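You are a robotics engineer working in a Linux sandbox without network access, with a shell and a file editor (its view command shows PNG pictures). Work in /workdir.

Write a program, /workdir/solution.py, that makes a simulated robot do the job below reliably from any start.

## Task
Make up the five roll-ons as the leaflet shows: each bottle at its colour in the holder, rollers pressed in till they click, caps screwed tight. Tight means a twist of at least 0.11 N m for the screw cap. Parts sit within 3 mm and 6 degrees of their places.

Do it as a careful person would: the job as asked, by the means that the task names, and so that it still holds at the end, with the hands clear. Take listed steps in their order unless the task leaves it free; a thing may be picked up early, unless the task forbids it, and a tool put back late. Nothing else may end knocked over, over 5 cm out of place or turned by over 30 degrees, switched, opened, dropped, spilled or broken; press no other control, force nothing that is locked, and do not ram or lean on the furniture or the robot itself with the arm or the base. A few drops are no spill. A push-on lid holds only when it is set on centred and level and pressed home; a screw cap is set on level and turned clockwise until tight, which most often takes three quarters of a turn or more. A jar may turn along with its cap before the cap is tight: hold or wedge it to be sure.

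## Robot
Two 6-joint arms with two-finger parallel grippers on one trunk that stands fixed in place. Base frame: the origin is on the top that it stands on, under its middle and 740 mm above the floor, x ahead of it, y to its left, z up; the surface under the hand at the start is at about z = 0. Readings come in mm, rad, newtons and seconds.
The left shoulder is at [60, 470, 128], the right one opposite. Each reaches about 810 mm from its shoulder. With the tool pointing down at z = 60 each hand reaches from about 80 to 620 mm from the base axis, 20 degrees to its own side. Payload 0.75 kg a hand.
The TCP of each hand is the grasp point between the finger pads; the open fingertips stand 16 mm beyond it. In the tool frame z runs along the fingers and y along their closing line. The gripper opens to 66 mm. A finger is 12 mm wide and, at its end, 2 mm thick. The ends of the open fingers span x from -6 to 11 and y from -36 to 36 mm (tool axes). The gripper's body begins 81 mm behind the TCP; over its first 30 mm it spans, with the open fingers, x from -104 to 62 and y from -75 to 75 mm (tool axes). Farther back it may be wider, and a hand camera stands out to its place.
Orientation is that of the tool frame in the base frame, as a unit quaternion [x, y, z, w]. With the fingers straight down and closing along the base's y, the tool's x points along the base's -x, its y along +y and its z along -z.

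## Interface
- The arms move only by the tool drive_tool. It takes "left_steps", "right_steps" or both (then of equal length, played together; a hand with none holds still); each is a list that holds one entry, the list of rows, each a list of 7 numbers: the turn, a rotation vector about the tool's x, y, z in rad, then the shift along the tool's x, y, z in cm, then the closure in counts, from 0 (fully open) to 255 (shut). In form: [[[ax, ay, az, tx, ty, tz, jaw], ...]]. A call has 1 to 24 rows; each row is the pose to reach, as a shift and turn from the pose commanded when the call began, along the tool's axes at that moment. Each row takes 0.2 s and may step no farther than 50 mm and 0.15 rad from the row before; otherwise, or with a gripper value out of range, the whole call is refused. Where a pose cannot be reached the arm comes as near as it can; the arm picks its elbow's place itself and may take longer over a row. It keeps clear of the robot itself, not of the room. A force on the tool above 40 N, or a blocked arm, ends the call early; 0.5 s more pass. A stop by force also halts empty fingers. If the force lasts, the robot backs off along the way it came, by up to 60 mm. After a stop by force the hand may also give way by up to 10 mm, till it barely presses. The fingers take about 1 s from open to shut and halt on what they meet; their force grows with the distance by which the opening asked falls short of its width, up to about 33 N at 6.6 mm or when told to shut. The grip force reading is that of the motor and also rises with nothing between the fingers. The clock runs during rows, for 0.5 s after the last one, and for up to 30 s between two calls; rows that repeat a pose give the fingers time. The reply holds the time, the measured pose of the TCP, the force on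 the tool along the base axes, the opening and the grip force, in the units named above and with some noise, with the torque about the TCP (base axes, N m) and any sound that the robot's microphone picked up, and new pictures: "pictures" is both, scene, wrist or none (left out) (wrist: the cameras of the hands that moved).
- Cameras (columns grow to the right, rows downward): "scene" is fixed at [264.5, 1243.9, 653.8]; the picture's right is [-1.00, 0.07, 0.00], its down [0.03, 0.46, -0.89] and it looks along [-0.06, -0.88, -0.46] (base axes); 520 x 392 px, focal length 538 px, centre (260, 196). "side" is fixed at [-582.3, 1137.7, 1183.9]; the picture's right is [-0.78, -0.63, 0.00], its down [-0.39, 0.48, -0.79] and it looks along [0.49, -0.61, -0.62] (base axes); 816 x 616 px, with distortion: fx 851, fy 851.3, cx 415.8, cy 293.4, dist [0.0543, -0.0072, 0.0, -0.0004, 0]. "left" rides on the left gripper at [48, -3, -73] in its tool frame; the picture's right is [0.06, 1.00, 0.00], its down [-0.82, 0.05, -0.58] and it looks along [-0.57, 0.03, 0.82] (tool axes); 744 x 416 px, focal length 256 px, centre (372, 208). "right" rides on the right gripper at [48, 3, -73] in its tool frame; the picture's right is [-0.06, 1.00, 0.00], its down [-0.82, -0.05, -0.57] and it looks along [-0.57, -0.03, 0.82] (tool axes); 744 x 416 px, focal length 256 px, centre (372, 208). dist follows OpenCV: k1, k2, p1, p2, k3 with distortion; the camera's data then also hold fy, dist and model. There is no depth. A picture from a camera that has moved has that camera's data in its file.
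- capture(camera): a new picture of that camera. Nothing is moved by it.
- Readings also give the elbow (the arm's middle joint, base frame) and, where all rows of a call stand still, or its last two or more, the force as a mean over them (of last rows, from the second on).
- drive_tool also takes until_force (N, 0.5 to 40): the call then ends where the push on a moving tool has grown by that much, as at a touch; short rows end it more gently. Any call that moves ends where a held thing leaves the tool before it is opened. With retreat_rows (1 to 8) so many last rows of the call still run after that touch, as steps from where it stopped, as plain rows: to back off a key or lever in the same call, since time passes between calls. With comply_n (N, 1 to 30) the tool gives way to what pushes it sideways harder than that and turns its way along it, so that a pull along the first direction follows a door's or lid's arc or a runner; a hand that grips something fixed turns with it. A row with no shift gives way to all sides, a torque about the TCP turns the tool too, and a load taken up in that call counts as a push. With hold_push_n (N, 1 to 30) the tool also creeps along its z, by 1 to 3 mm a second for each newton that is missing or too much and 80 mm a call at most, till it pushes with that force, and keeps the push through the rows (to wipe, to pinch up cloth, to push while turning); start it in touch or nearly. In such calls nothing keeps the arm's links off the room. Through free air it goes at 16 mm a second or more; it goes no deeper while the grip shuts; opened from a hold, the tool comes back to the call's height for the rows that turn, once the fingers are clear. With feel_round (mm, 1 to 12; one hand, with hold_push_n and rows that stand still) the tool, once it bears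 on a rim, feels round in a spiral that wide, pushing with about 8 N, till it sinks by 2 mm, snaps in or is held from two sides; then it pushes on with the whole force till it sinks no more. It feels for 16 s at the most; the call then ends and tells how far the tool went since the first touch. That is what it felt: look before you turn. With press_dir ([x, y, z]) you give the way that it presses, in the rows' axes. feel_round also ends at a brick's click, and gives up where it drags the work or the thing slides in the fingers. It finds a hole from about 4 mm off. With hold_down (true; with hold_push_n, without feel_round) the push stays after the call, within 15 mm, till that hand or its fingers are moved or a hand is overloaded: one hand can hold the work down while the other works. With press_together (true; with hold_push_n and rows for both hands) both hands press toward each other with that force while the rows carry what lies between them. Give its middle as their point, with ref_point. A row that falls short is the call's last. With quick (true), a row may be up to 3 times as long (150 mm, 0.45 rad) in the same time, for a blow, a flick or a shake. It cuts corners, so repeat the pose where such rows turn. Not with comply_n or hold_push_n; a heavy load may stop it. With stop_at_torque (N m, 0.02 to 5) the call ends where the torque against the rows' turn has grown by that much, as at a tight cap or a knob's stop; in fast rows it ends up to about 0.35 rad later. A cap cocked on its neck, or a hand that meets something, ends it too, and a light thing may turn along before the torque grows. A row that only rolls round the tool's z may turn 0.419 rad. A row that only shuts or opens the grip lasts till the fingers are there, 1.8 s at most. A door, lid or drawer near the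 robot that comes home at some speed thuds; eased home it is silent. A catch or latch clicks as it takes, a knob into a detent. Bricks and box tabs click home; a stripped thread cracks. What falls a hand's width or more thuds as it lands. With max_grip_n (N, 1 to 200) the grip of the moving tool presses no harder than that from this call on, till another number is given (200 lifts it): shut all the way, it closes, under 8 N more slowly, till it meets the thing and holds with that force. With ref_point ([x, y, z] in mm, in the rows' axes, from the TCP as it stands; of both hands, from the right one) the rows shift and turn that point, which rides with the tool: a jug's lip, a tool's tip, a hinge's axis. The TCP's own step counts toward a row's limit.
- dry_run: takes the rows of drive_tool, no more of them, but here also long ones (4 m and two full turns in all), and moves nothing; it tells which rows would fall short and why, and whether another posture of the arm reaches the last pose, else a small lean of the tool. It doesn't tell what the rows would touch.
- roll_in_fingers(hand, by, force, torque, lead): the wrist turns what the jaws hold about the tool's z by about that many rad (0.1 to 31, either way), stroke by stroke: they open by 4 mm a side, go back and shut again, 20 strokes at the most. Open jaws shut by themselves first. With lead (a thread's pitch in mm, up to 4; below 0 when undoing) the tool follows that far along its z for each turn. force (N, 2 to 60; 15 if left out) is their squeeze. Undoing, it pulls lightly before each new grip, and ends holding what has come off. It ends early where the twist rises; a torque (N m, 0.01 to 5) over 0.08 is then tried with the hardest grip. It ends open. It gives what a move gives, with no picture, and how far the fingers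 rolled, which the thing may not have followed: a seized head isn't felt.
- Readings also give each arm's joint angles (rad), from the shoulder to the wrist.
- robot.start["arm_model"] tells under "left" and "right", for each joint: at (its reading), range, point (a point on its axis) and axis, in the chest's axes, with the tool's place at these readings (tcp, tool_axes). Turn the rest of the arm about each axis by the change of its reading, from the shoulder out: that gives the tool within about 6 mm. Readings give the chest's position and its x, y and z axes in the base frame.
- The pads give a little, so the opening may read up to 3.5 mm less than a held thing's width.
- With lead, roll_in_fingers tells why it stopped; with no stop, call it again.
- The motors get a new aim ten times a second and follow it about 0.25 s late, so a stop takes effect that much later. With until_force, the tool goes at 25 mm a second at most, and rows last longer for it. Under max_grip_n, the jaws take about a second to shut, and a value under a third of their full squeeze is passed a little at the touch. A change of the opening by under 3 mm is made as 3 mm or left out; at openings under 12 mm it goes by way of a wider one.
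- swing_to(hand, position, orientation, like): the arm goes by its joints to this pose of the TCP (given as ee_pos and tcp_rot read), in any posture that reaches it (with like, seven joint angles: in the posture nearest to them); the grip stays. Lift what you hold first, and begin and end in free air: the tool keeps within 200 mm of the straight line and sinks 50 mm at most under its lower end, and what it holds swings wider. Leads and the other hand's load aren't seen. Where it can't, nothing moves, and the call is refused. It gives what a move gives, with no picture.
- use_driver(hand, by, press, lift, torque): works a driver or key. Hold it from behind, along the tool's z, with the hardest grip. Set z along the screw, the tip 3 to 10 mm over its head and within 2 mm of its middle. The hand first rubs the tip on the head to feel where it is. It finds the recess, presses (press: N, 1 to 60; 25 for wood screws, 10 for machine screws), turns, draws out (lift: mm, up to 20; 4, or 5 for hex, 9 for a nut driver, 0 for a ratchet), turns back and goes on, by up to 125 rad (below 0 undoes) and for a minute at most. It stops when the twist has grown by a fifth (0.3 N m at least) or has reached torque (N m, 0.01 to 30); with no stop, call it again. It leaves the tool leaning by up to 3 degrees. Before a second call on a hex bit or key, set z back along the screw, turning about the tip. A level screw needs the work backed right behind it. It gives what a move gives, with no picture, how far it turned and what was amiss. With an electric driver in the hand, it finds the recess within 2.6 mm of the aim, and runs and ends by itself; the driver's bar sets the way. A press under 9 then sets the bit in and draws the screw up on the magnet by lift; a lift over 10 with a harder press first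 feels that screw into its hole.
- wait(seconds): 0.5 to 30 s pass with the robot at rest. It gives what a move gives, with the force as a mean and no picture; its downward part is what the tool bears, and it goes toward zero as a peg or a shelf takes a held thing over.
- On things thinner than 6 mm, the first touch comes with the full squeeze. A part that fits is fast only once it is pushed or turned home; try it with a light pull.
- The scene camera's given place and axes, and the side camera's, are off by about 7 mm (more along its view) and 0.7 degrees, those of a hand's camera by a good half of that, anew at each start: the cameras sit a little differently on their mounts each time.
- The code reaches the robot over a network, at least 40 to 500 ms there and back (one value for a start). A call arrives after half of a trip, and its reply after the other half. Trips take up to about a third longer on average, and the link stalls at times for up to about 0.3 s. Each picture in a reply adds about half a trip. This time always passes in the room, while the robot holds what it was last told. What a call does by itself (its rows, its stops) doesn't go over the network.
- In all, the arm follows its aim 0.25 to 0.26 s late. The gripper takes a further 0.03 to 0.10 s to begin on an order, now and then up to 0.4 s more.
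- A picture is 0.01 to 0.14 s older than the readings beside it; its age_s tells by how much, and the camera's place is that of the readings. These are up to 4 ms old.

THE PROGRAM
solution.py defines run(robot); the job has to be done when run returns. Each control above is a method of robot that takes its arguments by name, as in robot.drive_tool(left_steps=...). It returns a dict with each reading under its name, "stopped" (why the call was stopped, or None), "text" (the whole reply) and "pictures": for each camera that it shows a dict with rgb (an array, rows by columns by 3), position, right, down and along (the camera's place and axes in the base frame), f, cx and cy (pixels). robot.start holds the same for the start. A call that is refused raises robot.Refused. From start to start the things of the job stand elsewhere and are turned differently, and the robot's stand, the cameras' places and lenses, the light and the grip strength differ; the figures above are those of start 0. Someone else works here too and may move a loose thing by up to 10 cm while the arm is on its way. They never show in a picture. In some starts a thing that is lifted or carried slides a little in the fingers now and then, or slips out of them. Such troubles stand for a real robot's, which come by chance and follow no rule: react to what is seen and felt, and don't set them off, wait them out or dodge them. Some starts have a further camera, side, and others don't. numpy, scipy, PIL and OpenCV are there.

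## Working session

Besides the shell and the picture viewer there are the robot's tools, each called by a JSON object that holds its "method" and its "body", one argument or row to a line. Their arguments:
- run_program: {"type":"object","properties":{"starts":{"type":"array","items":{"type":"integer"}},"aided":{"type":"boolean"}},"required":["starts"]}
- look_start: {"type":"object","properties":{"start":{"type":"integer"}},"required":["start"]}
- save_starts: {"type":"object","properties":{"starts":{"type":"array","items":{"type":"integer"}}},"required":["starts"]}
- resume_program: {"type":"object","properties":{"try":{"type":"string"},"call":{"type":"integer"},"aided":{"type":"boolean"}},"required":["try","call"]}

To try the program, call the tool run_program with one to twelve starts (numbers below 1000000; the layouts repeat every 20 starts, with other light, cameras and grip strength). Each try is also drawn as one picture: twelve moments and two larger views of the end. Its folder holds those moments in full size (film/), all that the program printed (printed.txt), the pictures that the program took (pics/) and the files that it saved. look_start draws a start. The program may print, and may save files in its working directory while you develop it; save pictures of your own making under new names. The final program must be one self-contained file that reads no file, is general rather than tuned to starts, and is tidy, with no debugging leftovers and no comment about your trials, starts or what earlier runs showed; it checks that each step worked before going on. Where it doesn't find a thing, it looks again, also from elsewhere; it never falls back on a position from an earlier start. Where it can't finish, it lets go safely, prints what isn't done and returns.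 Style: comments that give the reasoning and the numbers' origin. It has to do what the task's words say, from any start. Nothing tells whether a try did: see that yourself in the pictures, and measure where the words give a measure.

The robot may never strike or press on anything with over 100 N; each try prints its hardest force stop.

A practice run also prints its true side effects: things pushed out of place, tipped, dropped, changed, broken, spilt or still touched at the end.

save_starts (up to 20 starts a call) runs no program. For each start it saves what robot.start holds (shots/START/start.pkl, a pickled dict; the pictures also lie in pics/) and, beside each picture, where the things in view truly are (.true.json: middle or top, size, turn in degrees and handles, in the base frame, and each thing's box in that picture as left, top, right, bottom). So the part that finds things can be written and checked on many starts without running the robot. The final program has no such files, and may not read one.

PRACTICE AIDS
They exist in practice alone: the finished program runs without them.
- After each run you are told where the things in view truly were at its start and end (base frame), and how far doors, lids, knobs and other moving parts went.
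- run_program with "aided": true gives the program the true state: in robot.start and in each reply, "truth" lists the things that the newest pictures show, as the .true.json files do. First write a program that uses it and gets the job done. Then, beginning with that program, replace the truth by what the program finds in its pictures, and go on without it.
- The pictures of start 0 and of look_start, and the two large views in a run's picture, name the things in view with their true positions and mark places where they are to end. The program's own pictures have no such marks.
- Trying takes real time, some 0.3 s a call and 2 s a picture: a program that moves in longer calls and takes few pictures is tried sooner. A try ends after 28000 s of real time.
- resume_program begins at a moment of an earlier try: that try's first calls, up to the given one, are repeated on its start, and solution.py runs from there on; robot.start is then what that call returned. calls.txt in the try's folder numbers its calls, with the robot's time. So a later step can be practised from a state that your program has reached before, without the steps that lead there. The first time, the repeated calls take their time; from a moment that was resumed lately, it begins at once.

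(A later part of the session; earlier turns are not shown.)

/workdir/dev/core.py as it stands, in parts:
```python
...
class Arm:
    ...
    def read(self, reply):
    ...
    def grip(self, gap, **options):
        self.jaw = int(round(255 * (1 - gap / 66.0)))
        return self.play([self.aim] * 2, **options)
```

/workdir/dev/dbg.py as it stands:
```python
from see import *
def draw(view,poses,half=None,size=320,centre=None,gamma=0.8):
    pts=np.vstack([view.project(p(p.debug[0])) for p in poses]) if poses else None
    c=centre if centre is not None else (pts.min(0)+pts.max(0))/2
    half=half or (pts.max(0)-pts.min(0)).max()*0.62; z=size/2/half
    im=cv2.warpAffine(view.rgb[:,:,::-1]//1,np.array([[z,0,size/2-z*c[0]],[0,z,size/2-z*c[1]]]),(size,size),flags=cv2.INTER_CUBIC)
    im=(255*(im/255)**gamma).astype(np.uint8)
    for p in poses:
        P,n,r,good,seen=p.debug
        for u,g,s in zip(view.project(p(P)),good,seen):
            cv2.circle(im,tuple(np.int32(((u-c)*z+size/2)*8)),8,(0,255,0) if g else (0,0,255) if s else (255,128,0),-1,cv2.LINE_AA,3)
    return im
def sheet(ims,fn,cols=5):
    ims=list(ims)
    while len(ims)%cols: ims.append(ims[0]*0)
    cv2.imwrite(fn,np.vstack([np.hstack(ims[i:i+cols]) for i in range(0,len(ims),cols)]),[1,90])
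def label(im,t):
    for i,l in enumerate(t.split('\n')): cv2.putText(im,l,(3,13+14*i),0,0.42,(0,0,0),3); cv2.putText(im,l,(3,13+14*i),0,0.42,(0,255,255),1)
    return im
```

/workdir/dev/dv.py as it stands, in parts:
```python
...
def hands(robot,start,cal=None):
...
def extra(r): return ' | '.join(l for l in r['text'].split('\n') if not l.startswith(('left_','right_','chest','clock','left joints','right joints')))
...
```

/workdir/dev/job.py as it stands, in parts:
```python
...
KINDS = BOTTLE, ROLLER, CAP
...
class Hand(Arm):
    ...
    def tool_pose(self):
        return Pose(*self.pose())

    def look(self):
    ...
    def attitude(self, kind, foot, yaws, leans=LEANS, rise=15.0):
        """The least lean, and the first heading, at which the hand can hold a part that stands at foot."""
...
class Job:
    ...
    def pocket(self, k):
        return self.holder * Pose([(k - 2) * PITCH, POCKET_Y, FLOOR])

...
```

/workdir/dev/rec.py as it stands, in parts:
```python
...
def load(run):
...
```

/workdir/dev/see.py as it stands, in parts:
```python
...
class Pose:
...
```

{"method": "resume_program", "body": {
  "try": "017_start0",
  "call": 328,
  "aided": true
}}

```text
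start 0: the program ran to its end; ended at 498 s after 46 calls; force stops 0; side effects: roll cap1 is still touched; picture: runs/018_start0/film.png
truly, at the start (base frame, mm): capping holder middle [218.0, 138.0, 16.0], turned -29.0 degrees; red scent bottle middle [330.0, 418.0, 40.0], turned -74.0 degrees; yellow scent bottle middle [312.0, 480.0, 40.0], turned -74.0 degrees; green scent bottle middle [278.0, 370.0, 40.0], turned -74.0 degrees; blue scent bottle middle [348.0, 357.0, 40.0], turned -74.0 degrees; purple scent bottle middle [260.0, 431.0, 40.0], turned -74.0 degrees; ball roller middle [256.0, -82.0, 24.0], turned -96.0 degrees; screw cap middle [318.0, -89.0, 21.0], turned -96.0 degrees; ball roller middle [251.0, -130.0, 24.0], turned -96.0 degrees; screw cap middle [313.0, -136.0, 21.0], turned -96.0 degrees; ball roller middle [246.0, -178.0, 24.0], turned -96.0 degrees; screw cap middle [308.0, -184.0, 21.0], turned -96.0 degrees; ball roller middle [242.0, -226.0, 24.0], turned -96.0 degrees; screw cap middle [303.0, -232.0, 21.0], turned -96.0 degrees; ball roller middle [237.0, -273.0, 24.0], turned -96.0 degrees; screw cap middle [298.0, -280.0, 21.0], turned -96.0 degrees
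truly, at the end (base frame, mm): capping holder middle [218.0, 138.0, 16.0], turned -29.0 degrees; red scent bottle middle [119.0, 198.0, 44.0], turned 151.0 degrees; yellow scent bottle middle [169.0, 171.0, 44.0], turned 61.0 degrees; green scent bottle middle [220.0, 143.0, 44.0], turned 60.0 degrees; blue scent bottle middle [271.0, 116.0, 44.0], turned 60.0 degrees; purple scent bottle middle [323.0, 88.0, 44.0], turned 59.0 degrees; ball roller middle [256.0, -82.0, 24.0], turned -96.0 degrees; screw cap middle [318.0, -89.0, 21.0], turned -96.0 degrees; ball roller middle [219.0, 143.0, 85.0], turned 54.0 degrees; screw cap middle [219.0, 143.0, 87.0], turned -25.0 degrees; ball roller middle [246.0, -178.0, 24.0], turned -96.0 degrees; screw cap middle [308.0, -184.0, 21.0], turned -96.0 degrees; ball roller middle [242.0, -226.0, 24.0], turned -96.0 degrees; screw cap middle [303.0, -232.0, 21.0], turned -96.0 degrees; ball roller middle [237.0, -273.0, 24.0], turned -96.0 degrees; screw cap middle [298.0, -280.0, 21.0], turned -96.0 degrees
back -4.81 0.38 [1.3 0.3 0.7] [0.04, 0.02, -0.04]
shut -4.94 0.39 [1.2 0.  2.2] [-0.07, 0.03, -0.01] 27.2
0 -5.05 0.15 [0.6 0.1 5.1] [0.06, -0.05, 0.1] None 
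1 -5.15 -0.11 [0.6 1.8 4.3] [0.12, 0.04, 0.09] None 
2 -5.24 -0.36 [0.9 2.2 4.7] [0.1, 0.04, 0.11] None 
3 -5.37 -0.6 [1.8 0.  5.2] [0.13, 0.02, 0.1] None 
4 -5.39 -0.85 [2.  0.8 5.8] [0.13, 0.07, 0.09] None 
5 -5.4 -1.1 [ 1.9 -1.2  3.1] [0.09, 0.02, 0.13] None 
6 -5.52 -1.35 [2.6 1.6 3.9] [0.05, 0.03, 0.14] None 
7 -5.65 -1.6 [ 2.6 -0.8  6. ] [0.1, 0.03, 0.14] None 
8 -5.83 -1.85 [1.4 1.2 5.9] [-0.03, -0.08, 0.07] None 
9 -5.84 -2.1 [2.  0.6 3.6] [-0.03, -0.12, 0.05] None 
10 -6.05 -2.35 [2.4 0.5 4.6] [0.03, -0.09, 0.07] None 
11 -6.13 -2.6 [ 2.6 -2.   3.8] [0.03, -0.18, 0.07] None 
back -9.85 0.58 [-0.3  2.   0.4] [-0.04, -0.03, -0.03]
shut -9.68 0.59 [ 1.3 -1.1  3.2] [0.06, -0.01, -0.04] 27.2
0 -9.78 0.35 [0.4 2.  3.4] [-0.05, -0.08, 0.12] None 
1 -9.97 0.1 [1.1 1.9 6.1] [0.1, -0.03, 0.11] None 
2 -10.1 -0.15 [0.5 0.3 4.9] [0.04, -0.03, 0.12] None 
3 -10.1 -0.4 [0.7 0.6 4.9] [0.04, -0.03, 0.11] None 
4 -10.23 -0.65 [0.9 0.  6.1] [0.08, 0.01, 0.11] None 
5 -10.45 -0.89 [ 1.1 -0.8  4.9] [-0.03, -0.05, 0.11] None 
6 -10.55 -1.15 [2.2 1.  7. ] [0.14, 0.03, 0.09] None 
7 -10.65 -1.4 [0.7 1.  6.7] [0.15, -0.01, 0.08] None 
8 -10.76 -1.65 [ 2.7 -0.1  5.2] [0.01, -0.1, 0.06] None 
9 -10.87 -1.9 [ 1.6 -0.1  5.5] [0.02, -0.1, 0.06] None 
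10 -10.97 -2.15 [ 2.1 -1.5  6.1] [0.03, -0.03, 0.05] None 
11 -11.07 -2.39 [ 2.  -2.   7.1] [0.0, 0.05, 0.15] None 
back -13.57 0.78 [-0.1  1.   1.4] [-0.02, -0.04, -0.06]
shut -14.08 0.79 [ 1.4 -1.2  3.2] [0.03, 0.06, -0.04] 27.0
0 -14.0 0.55 [-0.3 -0.2  7.3] [0.08, 0.13, 0.1] None 
1 -13.99 0.3 [0.6 1.3 5.2] [-0.04, -0.07, 0.12] None 
2 -14.0 0.05 [1.  0.9 5.9] [0.02, -0.06, 0.08] None 
3 -13.99 -0.2 [1.2 1.4 6.1] [0.07, 0.01, 0.09] None 
4 -14.12 -0.45 [1.  0.9 6.3] [0.04, -0.01, 0.11] None 
5 -14.25 -0.7 [1.9 0.2 4.5] [-0.02, -0.07, 0.1] None 
6 -14.46 -0.95 [ 2.1 -0.5  8.6] [0.12, 0.04, 0.12] None 
7 -14.47 -1.2 [1.  2.2 5.2] [0.07, -0.03, 0.07] None 
8 -14.67 -1.45 [0.2 0.1 6. ] [0.03, -0.14, 0.08] None 
9 -14.78 -1.7 [ 1.8 -0.9  3.3] [-0.02, -0.09, 0.03] None 
10 -14.79 -1.95 [ 2.2 -0.1  5.7] [0.04, -0.08, 0.05] None 
11 -14.78 -2.2 [ 2.6 -0.5  3.4] [-0.05, -0.1, 0.04] None
```

```bash
cd /workdir; cat > solution.py <<'E'
import sys
sys.path.insert(0,'/workdir/dev')
from dv import *
def run(robot):
    robot,L,R=hands(robot,0,'/workdir/dev/cal0.pkl'); ims=[]
    h=L; h.jaw=255; z0=h.tool_pose().p[2]
    r=h.read(robot.drive_tool(left_steps=[[[0,0,0,0,0,-0.5,255]]]))
    print('unl',round(h.tool_pose().p[2]-z0,2),round(h.q[5],2),h.force,r['left_moment'],h.gap)
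    for rep in range(4):
        r=h.read(robot.roll_in_fingers(hand='left',by=8,force=20,torque=0.15,lead=2.4))
        print(round(h.tool_pose().p[2]-z0,2),round(h.q[5],2),h.force,r['left_moment'],r['stopped'],extra(r),r['clock'],h.gap,[k for k in r if not k.startswith(('left','right'))])
        print([ (t['name'],t['middle'],t.get('turn')) for t in r.get('truth',[]) if 'cap' in t['name'] and abs(t['middle'][1]-143)<9])
        v=h.look(); ims.append(draw(v,[],half=90,centre=np.array([372,180])))
    sheet(ims,'b.jpg',4)
E
```

```text
(no output)
```

{"method": "resume_program", "body": {
  "try": "017_start0",
  "call": 317,
  "aided": false
}}

```text
start 0: the program ran to its end; ended at 563 s after 9 calls; force stops 0; side effects: none; picture: runs/019_start0/film.png
truly, at the start (base frame, mm): capping holder middle [218.0, 138.0, 16.0], turned -29.0 degrees; red scent bottle middle [330.0, 418.0, 40.0], turned -74.0 degrees; yellow scent bottle middle [312.0, 480.0, 40.0], turned -74.0 degrees; green scent bottle middle [278.0, 370.0, 40.0], turned -74.0 degrees; blue scent bottle middle [348.0, 357.0, 40.0], turned -74.0 degrees; purple scent bottle middle [260.0, 431.0, 40.0], turned -74.0 degrees; ball roller middle [256.0, -82.0, 24.0], turned -96.0 degrees; screw cap middle [318.0, -89.0, 21.0], turned -96.0 degrees; ball roller middle [251.0, -130.0, 24.0], turned -96.0 degrees; screw cap middle [313.0, -136.0, 21.0], turned -96.0 degrees; ball roller middle [246.0, -178.0, 24.0], turned -96.0 degrees; screw cap middle [308.0, -184.0, 21.0], turned -96.0 degrees; ball roller middle [242.0, -226.0, 24.0], turned -96.0 degrees; screw cap middle [303.0, -232.0, 21.0], turned -96.0 degrees; ball roller middle [237.0, -273.0, 24.0],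 turned -96.0 degrees; screw cap middle [298.0, -280.0, 21.0], turned -96.0 degrees
truly, at the end (base frame, mm): capping holder middle [218.0, 138.0, 16.0], turned -29.0 degrees; red scent bottle middle [119.0, 198.0, 44.0], turned 151.0 degrees; yellow scent bottle middle [169.0, 171.0, 44.0], turned 61.0 degrees; green scent bottle middle [220.0, 144.0, 44.0], turned 60.0 degrees; blue scent bottle middle [271.0, 116.0, 44.0], turned 60.0 degrees; purple scent bottle middle [323.0, 88.0, 44.0], turned 59.0 degrees; ball roller middle [256.0, -82.0, 24.0], turned -96.0 degrees; screw cap middle [318.0, -89.0, 21.0], turned -96.0 degrees; ball roller middle [220.0, 144.0, 84.0], turned 54.0 degrees; screw cap middle [220.0, 144.0, 85.0], turned 53.0 degrees; ball roller middle [246.0, -178.0, 24.0], turned -96.0 degrees; screw cap middle [308.0, -184.0, 21.0], turned -96.0 degrees; ball roller middle [242.0, -226.0, 24.0], turned -96.0 degrees; screw cap middle [303.0, -232.0, 21.0], turned -96.0 degrees; ball roller middle [237.0, -273.0, 24.0], turned -96.0 degrees; screw cap middle [298.0, -280.0, 21.0], turned -96.0 degrees
unl 0.09 2.19 [ 1.3 -0.2  4.6] [-0.24, -0.06, 0.0] 27.6
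-4.65 -2.62 [-0.1  1.3 -0.5] [-0.03, -0.03, 0.04] None fingers rolled: 7.994 | strokes: 6 454.8 65.0 ['stopped', 'text', 'clock', 'chest position', 'chest axes', 'fingers rolled', 'strokes', 'pictures']
[]
-7.43 -1.18 [ 0.1 -0.8  0.9] [0.05, 0.0, 0.04] None fingers rolled: 7.994 | strokes: 4 495.2 44.0 ['stopped', 'text', 'clock', 'chest position', 'chest axes', 'fingers rolled', 'strokes', 'pictures']
[]
-7.39 -0.48 [-0.4  0.5  0. ] [-0.06, -0.03, -0.06] the twist at the wrist rose to the torque asked for fingers rolled: 2.723 | strokes: 3 | stopped: the twist at the wrist rose to the torque asked for 521.2 43.8 ['stopped', 'text', 'clock', 'chest position', 'chest axes', 'fingers rolled', 'strokes', 'pictures']
[]
-12.11 -0.65 [-0.5  1.3 -1.1] [-0.05, -0.01, -0.09] the twist at the wrist rose to the torque asked for fingers rolled: 0.105 | strokes: 2 | stopped: the twist at the wrist rose to the torque asked for 562.5 66.0 ['stopped', 'text', 'clock', 'chest position', 'chest axes', 'fingers rolled', 'strokes', 'pictures']
[]
```

```bash
cd /workdir
cat runs/010_start0/solution.py; echo ------; cat runs/013_start0/solution.py; echo ------;  cat runs/015_start0/solution.py; ls shots shots/0 shots/0/pics; python -c "
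import json;d=json.load(open([f for f in __import__('glob').glob('shots/8/**/*.true.json',recursive=True)][0]));print(json.dumps(d)[:1800])"
```

```text
import numpy as np, sys
sys.path.insert(0,'/workdir/dev')
from rec import Rec
from job import *
from dbg import *
np.set_printoptions(precision=1,suppress=True,linewidth=200)
def up(t,z): return Pose(t.p+UP*z,t.R)
def run(robot):
    robot=Rec(robot)
    L,R=Hand(robot,'left'),Hand(robot,'right'); R.park()
    print(L.survey())
    h=L; ims=[]
    h.travel(Pose([290,380,200],upright(0))); v=h.look()
    B=[spot_bottle(v,k,4) for k in range(5)]
    for k in range(5):
        pk=h.holder([(k-2)*PITCH,POCKET_Y,FLOOR]); yaw2,lean=h.attitude(BOTTLE,pk,h.holder.yaw+np.pi/2*np.array([1,0,2,3]))
        b=B[k]; yaw=-np.pi/2+wrap(b.yaw,np.pi/2)
        h.jaw=int(255*(1-48/66))
        h.travel(up(BOTTLE.grasp(b.p,yaw,lean),50)); v=h.look()
        b=fit(v,part_edges(BOTTLE,k),b,[8,8,1,.003,.003,.2],(10,6,3,2)); ims.append(draw(v,[b]))
        yaw=-np.pi/2+wrap(b.yaw,np.pi/2); t=BOTTLE.grasp(b.p,yaw,lean)
        h.move(t.p,t.R,15,0.7); v=h.look()
        b2=fit(v,part_edges(BOTTLE,k),b,[8,8,1,.003,.003,.2],(10,6,3,2)); ims.append(draw(v,[b2]))
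        print(k,lean,'at grasp',(h.tool_pose().inverse()*b2).p,b2.p-b.p,round(b2.support,2))
        b2.R=rot(UP*yaw)
        h.grip(0); print(' gap',h.gap,h.reply['left_grasp_force'],h.reply['stopped'])
        held=h.tool_pose().inverse()*b2
        h.travel(up(BOTTLE.grasp(pk,yaw2,lean),43))
        for it in range(4):
            v=h.look()
            b=fit(v,part_edges(BOTTLE,k),v.tool*held,[3,3,3,.05,.05,.05],(8,5,3,2)); held=v.tool.inverse()*b
            for part in BOTTLE.parts: v.hide(b(part))
            H=h.see_holder(v,h.holder); 
            if it<2: ims.append(draw(v,[b,H],half=200))
            h.holder=H
            want=H*Pose([(k-2)*PITCH,POCKET_Y,HOLDER_TOP+4]); want.R=rot(UP*(b.yaw+wrap(H.yaw-b.yaw,np.pi/2)))
            print(' held',held.p,round(b.support,2),'holder',H.count,round(H.support,2),'miss',b.p-want.p,np.degrees(rotvec(b.R@want.R.T)))
            if it==3 or (it and np.linalg.norm((b.p-want.p)[:2])<0.6): break
            t=want*held.inverse(); h.move(t.p,t.R,15,0.5)
        t=want*held.inverse(); f0=h.force
        h.move(t.p-[0,0,12],t.R,4); print(' in',h.tool_pose().p-t.p,h.force-f0,h.reply['stopped'])
        h.move(t.p-[0,0,34],t.R,6); print(' in',h.tool_pose().p-t.p,h.force-f0,h.reply['stopped'])
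        h.grip(44); h.travel(up(t,25)); v=h.look()
        b=fit(v,part_edges(BOTTLE,k),H*Pose([(k-2)*PITCH,POCKET_Y,FLOOR]),[8,8,10,.05,.05,.2],(10,6,3,2)); ims.append(draw(v,[b]))
        print(' end',(H.inverse()*b).p,np.degrees(rotvec(H.R.T@b.R)))
    h.park()
    sheet(ims,'b.jpg')
------
import sys
sys.path.insert(0,'/workdir/dev')
from dv import *
def run(robot):
    robot,L,R=hands(robot,0,'/workdir/dev/cal0.pkl'); ims=[]
    R.park(); h=L
    b=Pose(L.holder(R.holder.inverse()([214.1,-2.1,0]))); yaw=-np.pi/2; h.jaw=int(255*(1-32/66))
    h.travel(up(ROLLER.grasp(b.p,yaw,0),45)); v=h.look()
    S=spot_rings(v,6.3,21); print([(p.round().tolist(),round(float(s),2)) for p,s in S[:4]])
    b=Pose([*S[0][0],0])
    b=fit(v,part_edges(ROLLER),b,[8,8,1,.003,.003,.001],(6,3,2)); ims.append(draw(v,[b],half=50)); print(b.p,b.support)
    t=ROLLER.grasp(b.p,yaw,0); h.move(t.p,t.R,15,0.8); v=h.look()
    b=fit(v,part_edges(ROLLER),b,[8,8,1,.003,.003,.001],(6,3,2)); ims.append(draw(v,[b],half=50)); print(b.p,b.support,(v.tool.inverse()*b).p)
    h.grip(0); print(h.gap); held=h.tool_pose().inverse()*b; held.p[1]=0
    k=2; B=h.holder*Pose([(k-2)*PITCH,POCKET_Y,FLOOR]); yaw=h.holder.yaw+np.pi/2
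    h.travel(up(ROLLER.grasp(B([0,0,72]),yaw,0),35))
    for hov in (4,4,4):
        v=h.look()
        b=fit(v,part_edges(ROLLER),v.tool*held,[.7,.5,5,.02,.02,.001],(6,3,2)); held=v.tool.inverse()*b
        for part in ROLLER.parts: v.hide(b(part))
        B=fit(v,part_edges(BOTTLE,k),B,[5,5,1,.02,.02,.05],(10,6,3,2)); ims.append(draw(v,[b,B],half=80))
        print('held',held.p,b.support,'bottle',B.p,B.support,'miss',b.p-B([0,0,72]))
        t=Pose(B([0,0,72+hov]),rot(UP*b.yaw))*held.inverse()
        if np.linalg.norm((b.p-B([0,0,72]))[:2])<0.7 and b.p[2]<90: break
        h.move(t.p,t.R,15,0.7)
    print('n',robot.n)
    for d in (6,10,14):
        h.move(t.p-UP*d,t.R,3); print(d,h.tool_pose().p-t.p,h.force,extra(h.reply))
    v=h.look(); ims.append(draw(v,[],half=80,centre=np.array([372,180])))
    for F in (8,15,25):
        r=h.play([h.aim]*10,hold_push_n=F); print(F,h.tool_pose().p-t.p,h.force,extra(r))
    v=h.look(); ims.append(draw(v,[],half=80,centre=np.array([372,180])))
    h.move(h.tool_pose().p+UP*1,t.R); print(h.tool_pose().p-t.p,h.force)
    h.grip(30); h.move(t.p+UP*25,t.R); v=h.look();ims.append(draw(v,[],half=80,centre=np.array([372,150])))
    sheet(ims,'b.jpg',4)
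------
import sys
sys.path.insert(0,'/workdir/dev')
from dv import *
def run(robot):
    robot,L,R=hands(robot,0,'/workdir/dev/cal0.pkl'); ims=[]
    L.park()
    def take(h,p,yaw):
        b=Pose(p); h.jaw=int(255*(1-42/66))
        h.travel(up(CAP.grasp(b.p,yaw,0),50)); v=h.look()
        S=spot_rings(v,14,p[2]+34); print([(p.round().tolist(),round(float(s),2)) for p,s in S[:4]])
        b=Pose([*min((s[0] for s in S),key=lambda x:np.linalg.norm(x-p[:2])),p[2]])
        b=fit(v,part_edges(CAP),b,[8,8,1,.003,.003,.001],(6,3,2)); ims.append(draw(v,[b],half=70)); print(b.p,b.support)
        t=CAP.grasp(b.p,yaw,0); h.move(t.p,t.R,15,0.8); v=h.look()
        b=fit(v,part_edges(CAP),b,[8,8,1,.003,.003,.001],(6,3,2)); ims.append(draw(v,[b],half=70)); print(b.p,b.support,(v.tool.inverse()*b).p)
        h.grip(0); print(h.gap); held=h.tool_pose().inverse()*b; held.p[1]=0
        return held
    h=R; held=take(h,np.array([307,-136,4.]),np.pi/2)
    t=Pose([215,-5,5],rot(UP*(h.tool_pose()*held).yaw))*held.inverse(); h.travel(t); h.move(t.p-UP*7,t.R,4); print(h.tool_pose().p-t.p,h.force)
    h.grip(42); h.park()
    h=L; held=take(h,np.r_[L.holder(R.holder.inverse()([215,-5,0]))[:2],0],-np.pi/2)
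    k=2; B=h.holder*Pose([(k-2)*PITCH,POCKET_Y,FLOOR]); yaw=h.holder.yaw+np.pi/2
    h.travel(up(CAP.grasp(B([0,0,90]),yaw,0),30))
    for hov in (3,3,3):
        v=h.look()
        b=fit(v,part_edges(CAP),v.tool*held,[.7,.5,5,.02,.02,.001],(6,3,2)); held=v.tool.inverse()*b
        for part in CAP.parts: v.hide(b(part))
        B=fit(v,part_edges(BOTTLE,k),B,[5,5,1,.02,.02,.05],(10,6,3,2)); ims.append(draw(v,[b,B],half=90))
        print('held',held.p,b.support,'bottle',B.p,B.support,'miss',b.p-B([0,0,90]))
        t=Pose(B([0,0,90+hov]),rot(UP*b.yaw))*held.inverse()
        if np.linalg.norm((b.p-B([0,0,90]))[:2])<0.8 and b.p[2]<108: break
        h.move(t.p,t.R,15,0.7)
    print('n',robot.n)
    for d in (10,18,22,26,30,34):
        h.move(t.p-UP*d,t.R,3); print(d,h.tool_pose().p-t.p,h.force,extra(h.reply))
        if h.force[2]>6: break
    v=h.look(); ims.append(draw(v,[],half=90,centre=np.array([372,180])))
    print('n',robot.n)
    for i in range(10):
        r=h.read(robot.drive_tool(left_steps=[[[0,0,0.1*(j+1),0,0,0,255] for j in range(5)]],hold_push_n=5,stop_at_torque=0.2))
        print(i,h.tool_pose().p-t.p,round(h.q[5],2),h.force,r['left_moment'],r['stopped'],extra(r))
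        if r['stopped']: break
    v=h.look(); ims.append(draw(v,[],half=90,centre=np.array([372,180])))
    sheet(ims,'b.jpg',4)
shots:
0
1
10
11
12
13
14
15
16
17
18
19
2
3
4
5
6
7
8
9

shots/0:
pics
start.pkl

shots/0/pics:
000_left.json
000_left.png
000_left.true.json
000_right.json
000_right.png
000_right.true.json
000_scene.json
000_scene.png
000_scene.true.json
000_side.json
000_side.png
000_side.true.json
{"time_s": 0.0, "things": [{"name": "capping holder", "centre": [202.0, 67.0, 16.0], "size": [296.0, 76.0, 32.0], "yaw": 48.0, "tilt": 0, "foot_top_z": [0.0, 32.0], "box": [356, 254, 485, 362]}, {"name": "red scent bottle", "centre": [305.0, 347.0, 40.0], "size": [32.0, 32.0, 72.0], "yaw": -96.0, "tilt": 0, "foot_top_z": [4.0, 76.0], "box": [530, 144, 555, 177]}, {"name": "yellow scent bottle", "centre": [311.0, 410.0, 40.0], "size": [32.0, 32.0, 72.0], "yaw": -96.0, "tilt": 0, "foot_top_z": [4.0, 76.0], "box": [542, 112, 568, 145]}, {"name": "green scent bottle", "centre": [238.0, 321.0, 40.0], "size": [32.0, 32.0, 72.0], "yaw": -96.0, "tilt": 0, "foot_top_z": [4.0, 76.0], "box": [494, 147, 514, 180]}, {"name": "blue scent bottle", "centre": [299.0, 283.0, 40.0], "size": [32.0, 32.0, 72.0], "yaw": -96.0, "tilt": 0, "foot_top_z": [4.0, 76.0], "box": [517, 176, 544, 209]}, {"name": "purple scent bottle", "centre": [244.0, 385.0, 40.0], "size": [32.0, 32.0, 72.0], "yaw": -96.0, "tilt": 0, "foot_top_z": [4.0, 76.0], "box": [502, 116, 527, 149]}, {"name": "ball roller", "centre": [219.0, -137.0, 24.0], "size": [19.0, 19.0, 27.0], "yaw": -93.0, "tilt": 0, "foot_top_z": [11.0, 38.0], "box": [415, 408, 427, 420]}, {"name": "screw cap", "centre": [281.0, -140.0, 21.0], "size": [29.0, 29.0, 34.0], "yaw": -93.0, "tilt": 0, "foot_top_z": [4.0, 39.0], "box": [448, 417, 466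, 437]}, {"name": "ball roller", "centre": [217.0, -185.0, 24.0], "size": [19.0, 19.0, 27.0], "yaw": -93.0, "tilt": 0, "foot_top_z": [11.0, 38.0], "box": [405, 436, 417, 449]}, {"name": "screw cap", "centre": [279.0, -188.0, 21.0], "size": [29.0, 29.0, 34.0], "yaw": -93.0, "tilt": 0, "foot_top_z": [4.0, 39.0], "box": [438, 446, 457, 465]}, {"name": "ball roller", "centre": [214.0, -233.0, 24.0], "size": [19.0, 19.
```

View /workdir/m_scene.jpg

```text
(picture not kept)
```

```bash
cd /workdir/dev; cat > d1.py <<'E'
import pickle,json,time
from job import *
np.set_printoptions(precision=0,suppress=True,linewidth=200)
class R0: pass
def truth(s):
    T={}
    for cam in('scene','side','left','right'):
        try: d=json.load(open(f'../shots/{s}/pics/000_{cam}.true.json'))
        except: continue
        for t in d['things']: T[(t['name'],*t['centre'])]=t
    return list(T.values())
if __name__=='__main__':
  for s in range(20):
    r=R0(); r.start=pickle.load(open(f'../shots/{s}/start.pkl','rb')); J=Job(r)
    T=truth(s); h=[t for t in T if 'holder' in t['name']][0]
    J.holder=Pose([*h['centre'][:2],0],rot(UP*np.radians(h['yaw'])))
    out=[]
    for k in range(5):
        row=''
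        for kind in KINDS:
            best=[]
            for hand in J.hands:
                a=hand.attitude(kind,J.pocket(k)([0,0,kind.seat]),J.holder.yaw+kind.yaws,rise=kind.mouth-kind.seat+8)
                best.append('%s%02d'%(hand.side[0],round(-a[1]*100)) if a else '')
            row+=''.join(best)+','
        out.append(row)
    print(s,h['centre'][:2],h['yaw'],' | '.join(out))
E
time python d1.py
```

```text
0 [218.0, 138.0] -29.0 l12,l09,l09, | l00,l00r51,l00r54, | l00,l00r33,l00r36, | l00r21,l00r27,l00r27, | l00r18,l00r24,l00r24,
1 [246.0, 142.0] -166.0 l00,l00,l00, | l00r54,l00r45,l00r48, | l00r33,l00r30,l00r33, | l00r30,l00r24,l00r27, | l15,l15r42,l15r42,
2 [286.0, 110.0] 94.0 l00r00,l00r00,l00r00, | l00r00,l00r00,l00r03, | l00r24,l00r24,l00r27, | l00r51,l00r48,l00r51, | l00,l00,l00,
3 [319.0, -4.0] -74.0 l00r30,l00r27,l00r30, | l00r03,l00r06,l00r09, | l00r00,l00r00,l00r00, | l12r00,l15r00,l18r00, | l39r00,l42r00,l42r00,
4 [296.0, 77.0] -165.0 l00,l00r48,l00r51, | l00r33,l00r30,l00r33, | l00r09,l00r12,l00r15, | l00r00,l00r00,l00r00, | l00r09,l00r09,l00r09,
5 [230.0, 105.0] -130.0 l00,l00,l00, | l00r39,l00r39,l00r42, | l00r12,l00r15,l00r18, | l00r06,l00r06,l00r06, | l15r18,l15r18,l15r18,
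6 [270.0, 27.0] -97.0 l00r36,l00r39,l00r42, | l00r12,l00r15,l00r18, | l00r00,l00r00,l00r00, | l00r00,l00r00,l00r00, | l09r00,l12r00,l15r00,
7 [237.0, 106.0] -86.0 l00,l00,l00, | l00r42,l00r42,l00r45, | l00r15,l00r18,l00r21, | l00r00,l00r00,l00r00, | l00r00,l00r00,l00r00,
8 [202.0, 67.0] 48.0 l42r36,l36r33,l36r33, | l15r21,l12r18,l12r18, | l00r06,l00r06,l00r06, | l00r36,l00r21,l00r24, | l00r45,l00r45,l00r48,
9 [296.0, 54.0] -5.0 l00r15,l00r15,l00r15, | l00r00,l00r00,l00r00, | l00r03,l00r06,l00r09, | l00r15,l00r15,l00r18, | l00r27,l00r27,l00r30,
10 [268.0, 121.0] -124.0 l00,l00,l00, | l00r51,l00r54,l00, | l00r24,l00r27,l00r30, | l00r00,l00r00,l00r03, | l00r00,l00r00,l00r00,
11 [255.0, 68.0] 142.0 l00r00,l00r00,l00r00, | l00r00,l00r00,l00r00, | l00r00,l00r00,l00r03, | l00r12,l00r12,l00r12, | l00r36,l00r42,l00r42,
12 [304.0, 41.0] 18.0 l00r00,l00r00,l00r00, | l00r00,l00r00,l00r00, | l00r00,l00r03,l00r06, | l00r24,l00r21,l00r24, | l00r51,l00r42,l00r45,
13 [272.0, 44.0] 36.0 l12r06,l12r06,l12r06, | l00r00,l00r00,l00r00, | l00r00,l00r00,l00r00, | l00r18,l00r21,l00r21, | l00r45,l00r42,l00r45,
14 [260.0, 91.0] 32.0 l12r27,l12r21,l12r21, | l00r00,l00r00,l00r00, | l00r15,l00r15,l00r18, | l00r42,l00r36,l00r39, | l00,l00,l00,
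15 [206.0, 90.0] 140.0 l00r00,l00r00,l00r00, | l00r00,l00r00,l00r00, | l00r06,l00r06,l00r09, | l00r36,l00r36,l00r36, | l21,l18,l18,
16 [266.0, 107.0] 166.0 l00r27,l00r30,l00r30, | l00r18,l00r21,l00r24, | l00r15,l00r18,l00r21, | l00,l00r21,l00r21, | l03,l03r39,l03r39,
17 [243.0, 112.0] -76.0 l00,l00,l00, | l00r48,l00r45,l00r48, | l00r21,l00r21,l00r24, | l00r00,l00r00,l00r03, | l00r00,l00r00,l00r00,
18 [226.0, 118.0] 121.0 l00r00,l00r00,l00r00, | l00r00,l00r00,l00r03, | l00r21,l00r18,l00r21, | l00r48,l00r42,l00r45, | l00,l00,l00,
19 [248.0, 110.0] -85.0 l00,l00,l00, | l00r45,l00r45,l00r48, | l00r18,l00r21,l00r24, | l00r00,l00r00,l00r00, | l00r00,l00r00,l00r00,
real	4m33.770s
user	4m33.243s
sys	0m0.103s
```

```bash
cd /workdir/dev; python -c "
import pickle,numpy as np
np.set_printoptions(precision=3,suppress=True,linewidth=200)
for s in (0,7):
  d=pickle.load(open(f'../shots/{s}/start.pkl','rb'))
  for side in('left','right'):
    m=d['arm_model'][side]; print(s,side,d['chest position'])
    for k,v in m.items(): print(k,np.array(v).tolist())
"; grep -n "^def\|^class" kin.py
```

```text
0 left [-0.1, 0.0, 128.2]
at [0.92049, 0.36268, 0.0, 1.09991, 0.00087, 1.70135, 0.91385]
range [[-3.05433, 3.05433], [-1.81514, 1.22173], [0.0, 0.0], [0.03491, 3.10669], [-3.05433, 3.05433], [-1.8326, 2.19911], [-3.05433, 3.05433]]
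point [[60.0, 470.0, -48.0], [60.0, 470.0, 0.0], [60.0, 470.0, 0.0], [158.2, 341.0, 259.4], [278.5, 182.7, 281.0], [338.7, 103.6, 291.7], [337.2, 105.4, 187.0]]
axis [[0.0, 0.0, -1.0], [0.7959, 0.6054, 0.0], [0.0, 0.0, 0.0], [0.7959, 0.6054, 0.0], [-0.6019, 0.7913, -0.1079], [0.796, 0.6054, -0.0009], [0.0143, -0.0173, 0.9997]]
slides [False, False, False, False, False, False, False]
tcp [335.9, 107.0, 92.1]
tool_axes [[-0.9999, 0.0059, 0.0136], [0.0062, 0.9998, 0.0173], [-0.0135, 0.0173, -0.9998]]
0 right [-0.1, 0.0, 128.2]
at [0.89797, 0.23248, 0.0, 1.29137, 0.00192, 1.63956, 0.88907]
range [[-3.05433, 3.05433], [-1.81514, 1.22173], [0.0, 0.0], [0.03491, 3.10669], [-3.05433, 3.05433], [-1.8326, 2.19911], [-3.05433, 3.05433]]
point [[60.0, -470.0, -48.0], [60.0, -470.0, 0.0], [60.0, -470.0, 0.0], [139.2, -370.6, 278.2], [263.7, -214.4, 287.6], [325.9, -136.2, 292.3], [324.3, -137.9, 187.6]]
axis [[0.0, 0.0, 1.0], [-0.7821, 0.6231, 0.0], [0.0, 0.0, 0.0], [-0.7821, 0.6231, 0.0], [0.6225, 0.7813, 0.0469], [-0.7822, 0.6231, 0.0019], [-0.0151, -0.0158, -0.9998]]
slides [False, False, False, False, False, False, False]
tcp [323.0, -139.4, 92.6]
tool_axes [[-0.9999, -0.0083, 0.0144], [-0.0085, 0.9998, -0.0157], [-0.0143, -0.0158, -0.9998]]
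7 left [-0.2, 0.2, 128.0]
at [0.90338, 0.27681, 0.0, 1.23203, 0.00017, 1.65544, 0.89937]
range [[-3.05433, 3.05433], [-1.81514, 1.22173], [0.0, 0.0], [0.03491, 3.10669], [-3.05433, 3.05433], [-1.8326, 2.19911], [-3.05433, 3.05433]]
point [[60.0, 470.0, -48.0], [60.0, 470.0, 0.0], [60.0, 470.0, 0.0], [146.2, 360.6, 272.3], [269.7, 203.8, 284.7], [331.5, 125.4, 290.9], [330.0, 127.3, 186.2]]
axis [[0.0, 0.0, -1.0], [0.7854, 0.6189, 0.0], [0.0, 0.0, 0.0], [0.7854, 0.6189, 0.0], [-0.6178, 0.7839, -0.062], [0.7854, 0.6189, -0.0002], [0.0142, -0.0177, 0.9997]]
slides [False, False, False, False, False, False, False]
tcp [328.8, 129.0, 91.2]
tool_axes [[-0.9999, 0.0032, 0.0134], [0.0034, 0.9998, 0.0176], [-0.0134, 0.0177, -0.9998]]
7 right [-0.2, 0.2, 128.0]
at [0.88471, 0.15882, 0.0, 1.39487, 0.00157, 1.6078, 0.87685]
range [[-3.05433, 3.05433], [-1.81514, 1.22173], [0.0, 0.0], [0.03491, 3.10669], [-3.05433, 3.05433], [-1.8326, 2.19911], [-3.05433, 3.05433]]
point [[60.0, -470.0, -48.0], [60.0, -470.0, 0.0], [60.0, -470.0, 0.0], [127.3, -387.8, 286.8], [254.0, -233.1, 290.3], [317.3, -155.7, 292.0], [315.9, -157.2, 187.3]]
axis [[0.0, 0.0, 1.0], [-0.7738, 0.6335, 0.0], [0.0, 0.0, 0.0], [-0.7738, 0.6335, 0.0], [0.6334, 0.7737, 0.0171], [-0.7738, 0.6334, 0.0016], [-0.0138, -0.0144, -0.9998]]
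slides [False, False, False, False, False, False, False]
tcp [314.6, -158.6, 92.3]
tool_axes [[-0.9999, -0.0071, 0.0131], [-0.0073, 0.9999, -0.0143], [-0.013, -0.0144, -0.9998]]
3:def rv(v):
8:def lg(R): return Rot.from_matrix(R).as_rotvec()
10:class Kin:
```

```bash
cd /workdir; cat > solution.py <<'E'
import sys
sys.path.insert(0,'/workdir/dev')
from dv import *
def run(robot):
    robot,L,R=hands(robot,0,'/workdir/dev/cal0.pkl'); ims=[]
    h=L; h.jaw=255; z0=h.tool_pose().p[2]
    def T(r): return [(t['centre'],t['yaw']) for t in r.get('truth',[]) if abs(t['centre'][1]-143)<9 and 'roller' not in t['name']]
    h.grip(40)
    r=h.read(robot.drive_tool(left_steps=[[[0,0,-0.4*(j+1),0,0,-1.4*(j+1)/12,h.jaw] for j in range(12)]]))
    r=h.read(robot.drive_tool(left_steps=[[[0,0,0,0,0,0,255]]]))
    print('shut',round(h.tool_pose().p[2]-z0,2),round(h.q[5],2),h.force,r['left_moment'],h.gap)
    q0=h.q[5]
    r=h.read(robot.drive_tool(left_steps=[[[0,0,0.3*(j+1),0,0,0.012*(j+1),255] for j in range(14)]],stop_at_torque=0.15))
    print(round(h.tool_pose().p[2]-z0,2),round(q0-h.q[5],2),h.force,r['left_moment'],r['stopped'],extra(r))
    h.grip(40)
    r=h.read(robot.drive_tool(left_steps=[[[0,0,-0.4*(j+1),0,0,0,h.jaw] for j in range(10)]]))
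    r=h.read(robot.drive_tool(left_steps=[[[0,0,0,0,0,0,255]]]))
    q0=h.q[5]
    for i in range(40):
        r=h.read(robot.drive_tool(left_steps=[[[0,0,0.05,0,0,0,255]]*3],pictures='wrist' if i%4==3 else 'none'))
        print(i,round(h.tool_pose().p[2]-z0,2),round(q0-h.q[5],3),r['left_moment'][2],r['stopped'],extra(r)[:60] if i%4!=3 else r.get('heard'),T(r) if i%4==3 else '')
        if r.get('heard') or abs(r['left_moment'][2])>1.0: break
E
```

```text
(no output)
```

{"method": "resume_program", "body": {
  "try": "018_start0",
  "call": 374,
  "aided": true
}}

```text
start 0: the program ran to its end; ended at 565 s after 47 calls; force stops 0; side effects: roll cap1 is still touched; picture: runs/020_start0/film.png
truly, at the start (base frame, mm): capping holder middle [218.0, 138.0, 16.0], turned -29.0 degrees; red scent bottle middle [330.0, 418.0, 40.0], turned -74.0 degrees; yellow scent bottle middle [312.0, 480.0, 40.0], turned -74.0 degrees; green scent bottle middle [278.0, 370.0, 40.0], turned -74.0 degrees; blue scent bottle middle [348.0, 357.0, 40.0], turned -74.0 degrees; purple scent bottle middle [260.0, 431.0, 40.0], turned -74.0 degrees; ball roller middle [256.0, -82.0, 24.0], turned -96.0 degrees; screw cap middle [318.0, -89.0, 21.0], turned -96.0 degrees; ball roller middle [251.0, -130.0, 24.0], turned -96.0 degrees; screw cap middle [313.0, -136.0, 21.0], turned -96.0 degrees; ball roller middle [246.0, -178.0, 24.0], turned -96.0 degrees; screw cap middle [308.0, -184.0, 21.0], turned -96.0 degrees; ball roller middle [242.0, -226.0, 24.0], turned -96.0 degrees; screw cap middle [303.0, -232.0, 21.0], turned -96.0 degrees; ball roller middle [237.0, -273.0, 24.0], turned -96.0 degrees; screw cap middle [298.0, -280.0, 21.0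], turned -96.0 degrees
truly, at the end (base frame, mm): capping holder middle [218.0, 138.0, 16.0], turned -29.0 degrees; red scent bottle middle [119.0, 198.0, 44.0], turned 151.0 degrees; yellow scent bottle middle [169.0, 171.0, 44.0], turned 61.0 degrees; green scent bottle middle [222.0, 142.0, 45.0], turned 59.0 degrees; blue scent bottle middle [271.0, 116.0, 44.0], turned 60.0 degrees; purple scent bottle middle [322.0, 88.0, 44.0], turned 59.0 degrees; ball roller middle [256.0, -82.0, 24.0], turned -96.0 degrees; screw cap middle [318.0, -89.0, 21.0], turned -96.0 degrees; screw cap middle [224.0, 140.0, 86.0], turned 51.0 degrees; ball roller middle [246.0, -178.0, 24.0], turned -96.0 degrees; screw cap middle [308.0, -184.0, 21.0], turned -96.0 degrees; ball roller middle [242.0, -226.0, 24.0], turned -96.0 degrees; screw cap middle [303.0, -232.0, 21.0], turned -96.0 degrees; ball roller middle [237.0, -273.0, 24.0], turned -96.0 degrees; screw cap middle [298.0, -280.0, 21.0], turned -96.0 degrees; blue kit tray middle [278.0, -181.0, 10.0], turned -96.0 degrees
shut 3.76 2.59 [ 2.6 -0.9  0.7] [0.0, -0.05, 0.0] 27.6
5.23 4.19 [ 4.6 -3.7  0.3] [-0.31, -0.38, 0.05] None 
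0 5.67 0.038 0.08 None  
1 5.64 0.092 0.08 None  
2 5.65 0.143 0.1 None  
3 5.54 0.185 0.08 None None [([218.0, 138.0, 16.0], -29.0), ([219.0, 144.0, 45.0], 59.0), ([217.0, 145.0, 86.0], 86.0)]
4 5.53 0.24 0.1 None  
5 5.43 0.289 0.07 None  
6 5.43 0.341 0.09 None  
7 5.43 0.389 0.14 None None [([218.0, 138.0, 16.0], -29.0), ([220.0, 144.0, 45.0], 59.0), ([218.0, 145.0, 86.0], 74.0)]
8 5.41 0.433 0.17 None  
9 5.44 0.492 0.13 None  
10 5.42 0.537 0.18 None  
11 5.62 0.583 0.25 None None [([218.0, 138.0, 16.0], -29.0), ([220.0, 144.0, 45.0], 58.0), ([219.0, 146.0, 86.0], 63.0)]
12 5.74 0.637 0.21 None  
13 5.72 0.676 0.25 None  
14 5.82 0.728 0.28 None  
15 5.83 0.786 0.22 None None [([218.0, 138.0, 16.0], -29.0), ([220.0, 144.0, 45.0], 57.0), ([220.0, 146.0, 86.0], 52.0)]
16 5.81 0.827 0.36 None  
17 5.83 0.882 0.42 None  
18 5.92 0.928 0.41 None  
19 6.32 0.978 0.33 None None [([218.0, 138.0, 16.0], -29.0), ([220.0, 144.0, 45.0], 56.0), ([220.0, 144.0, 86.0], 48.0)]
20 6.44 1.032 0.33 None  
21 6.52 1.085 0.2 None  
22 6.33 1.134 0.26 None  
23 6.35 1.177 0.42 None None [([218.0, 138.0, 16.0], -29.0), ([221.0, 143.0, 46.0], 56.0), ([221.0, 144.0, 86.0], 48.0)]
24 6.42 1.22 0.47 None  
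25 6.32 1.269 0.53 None  
26 6.35 1.326 0.48 None  
27 6.37 1.371 0.5 None None [([218.0, 138.0, 16.0], -29.0), ([221.0, 143.0, 45.0], 55.0), ([221.0, 143.0, 86.0], 48.0)]
28 6.18 1.428 0.37 None  
29 6.21 1.48 0.36 None  
30 6.52 1.528 0.37 None  
31 6.43 1.583 0.35 None None [([218.0, 138.0, 16.0], -29.0), ([221.0, 143.0, 45.0], 56.0), ([222.0, 142.0, 86.0], 48.0)]
32 6.12 1.623 0.52 None  
33 6.01 1.668 0.46 None  
34 6.04 1.71 0.82 None  
35 5.71 1.784 0.14 None None [([218.0, 138.0, 16.0], -29.0), ([222.0, 142.0, 45.0], 62.0), ([223.0, 141.0, 85.0], 55.0)]
36 5.8 1.832 0.22 None  
37 6.21 1.882 0.27 None  
38 6.34 1.928 0.42 None  
39 6.42 1.979 0.31 None None [([218.0, 138.0, 16.0], -29.0), ([222.0, 142.0, 45.0], 59.0), ([224.0, 140.0, 86.0], 51.0)]
```

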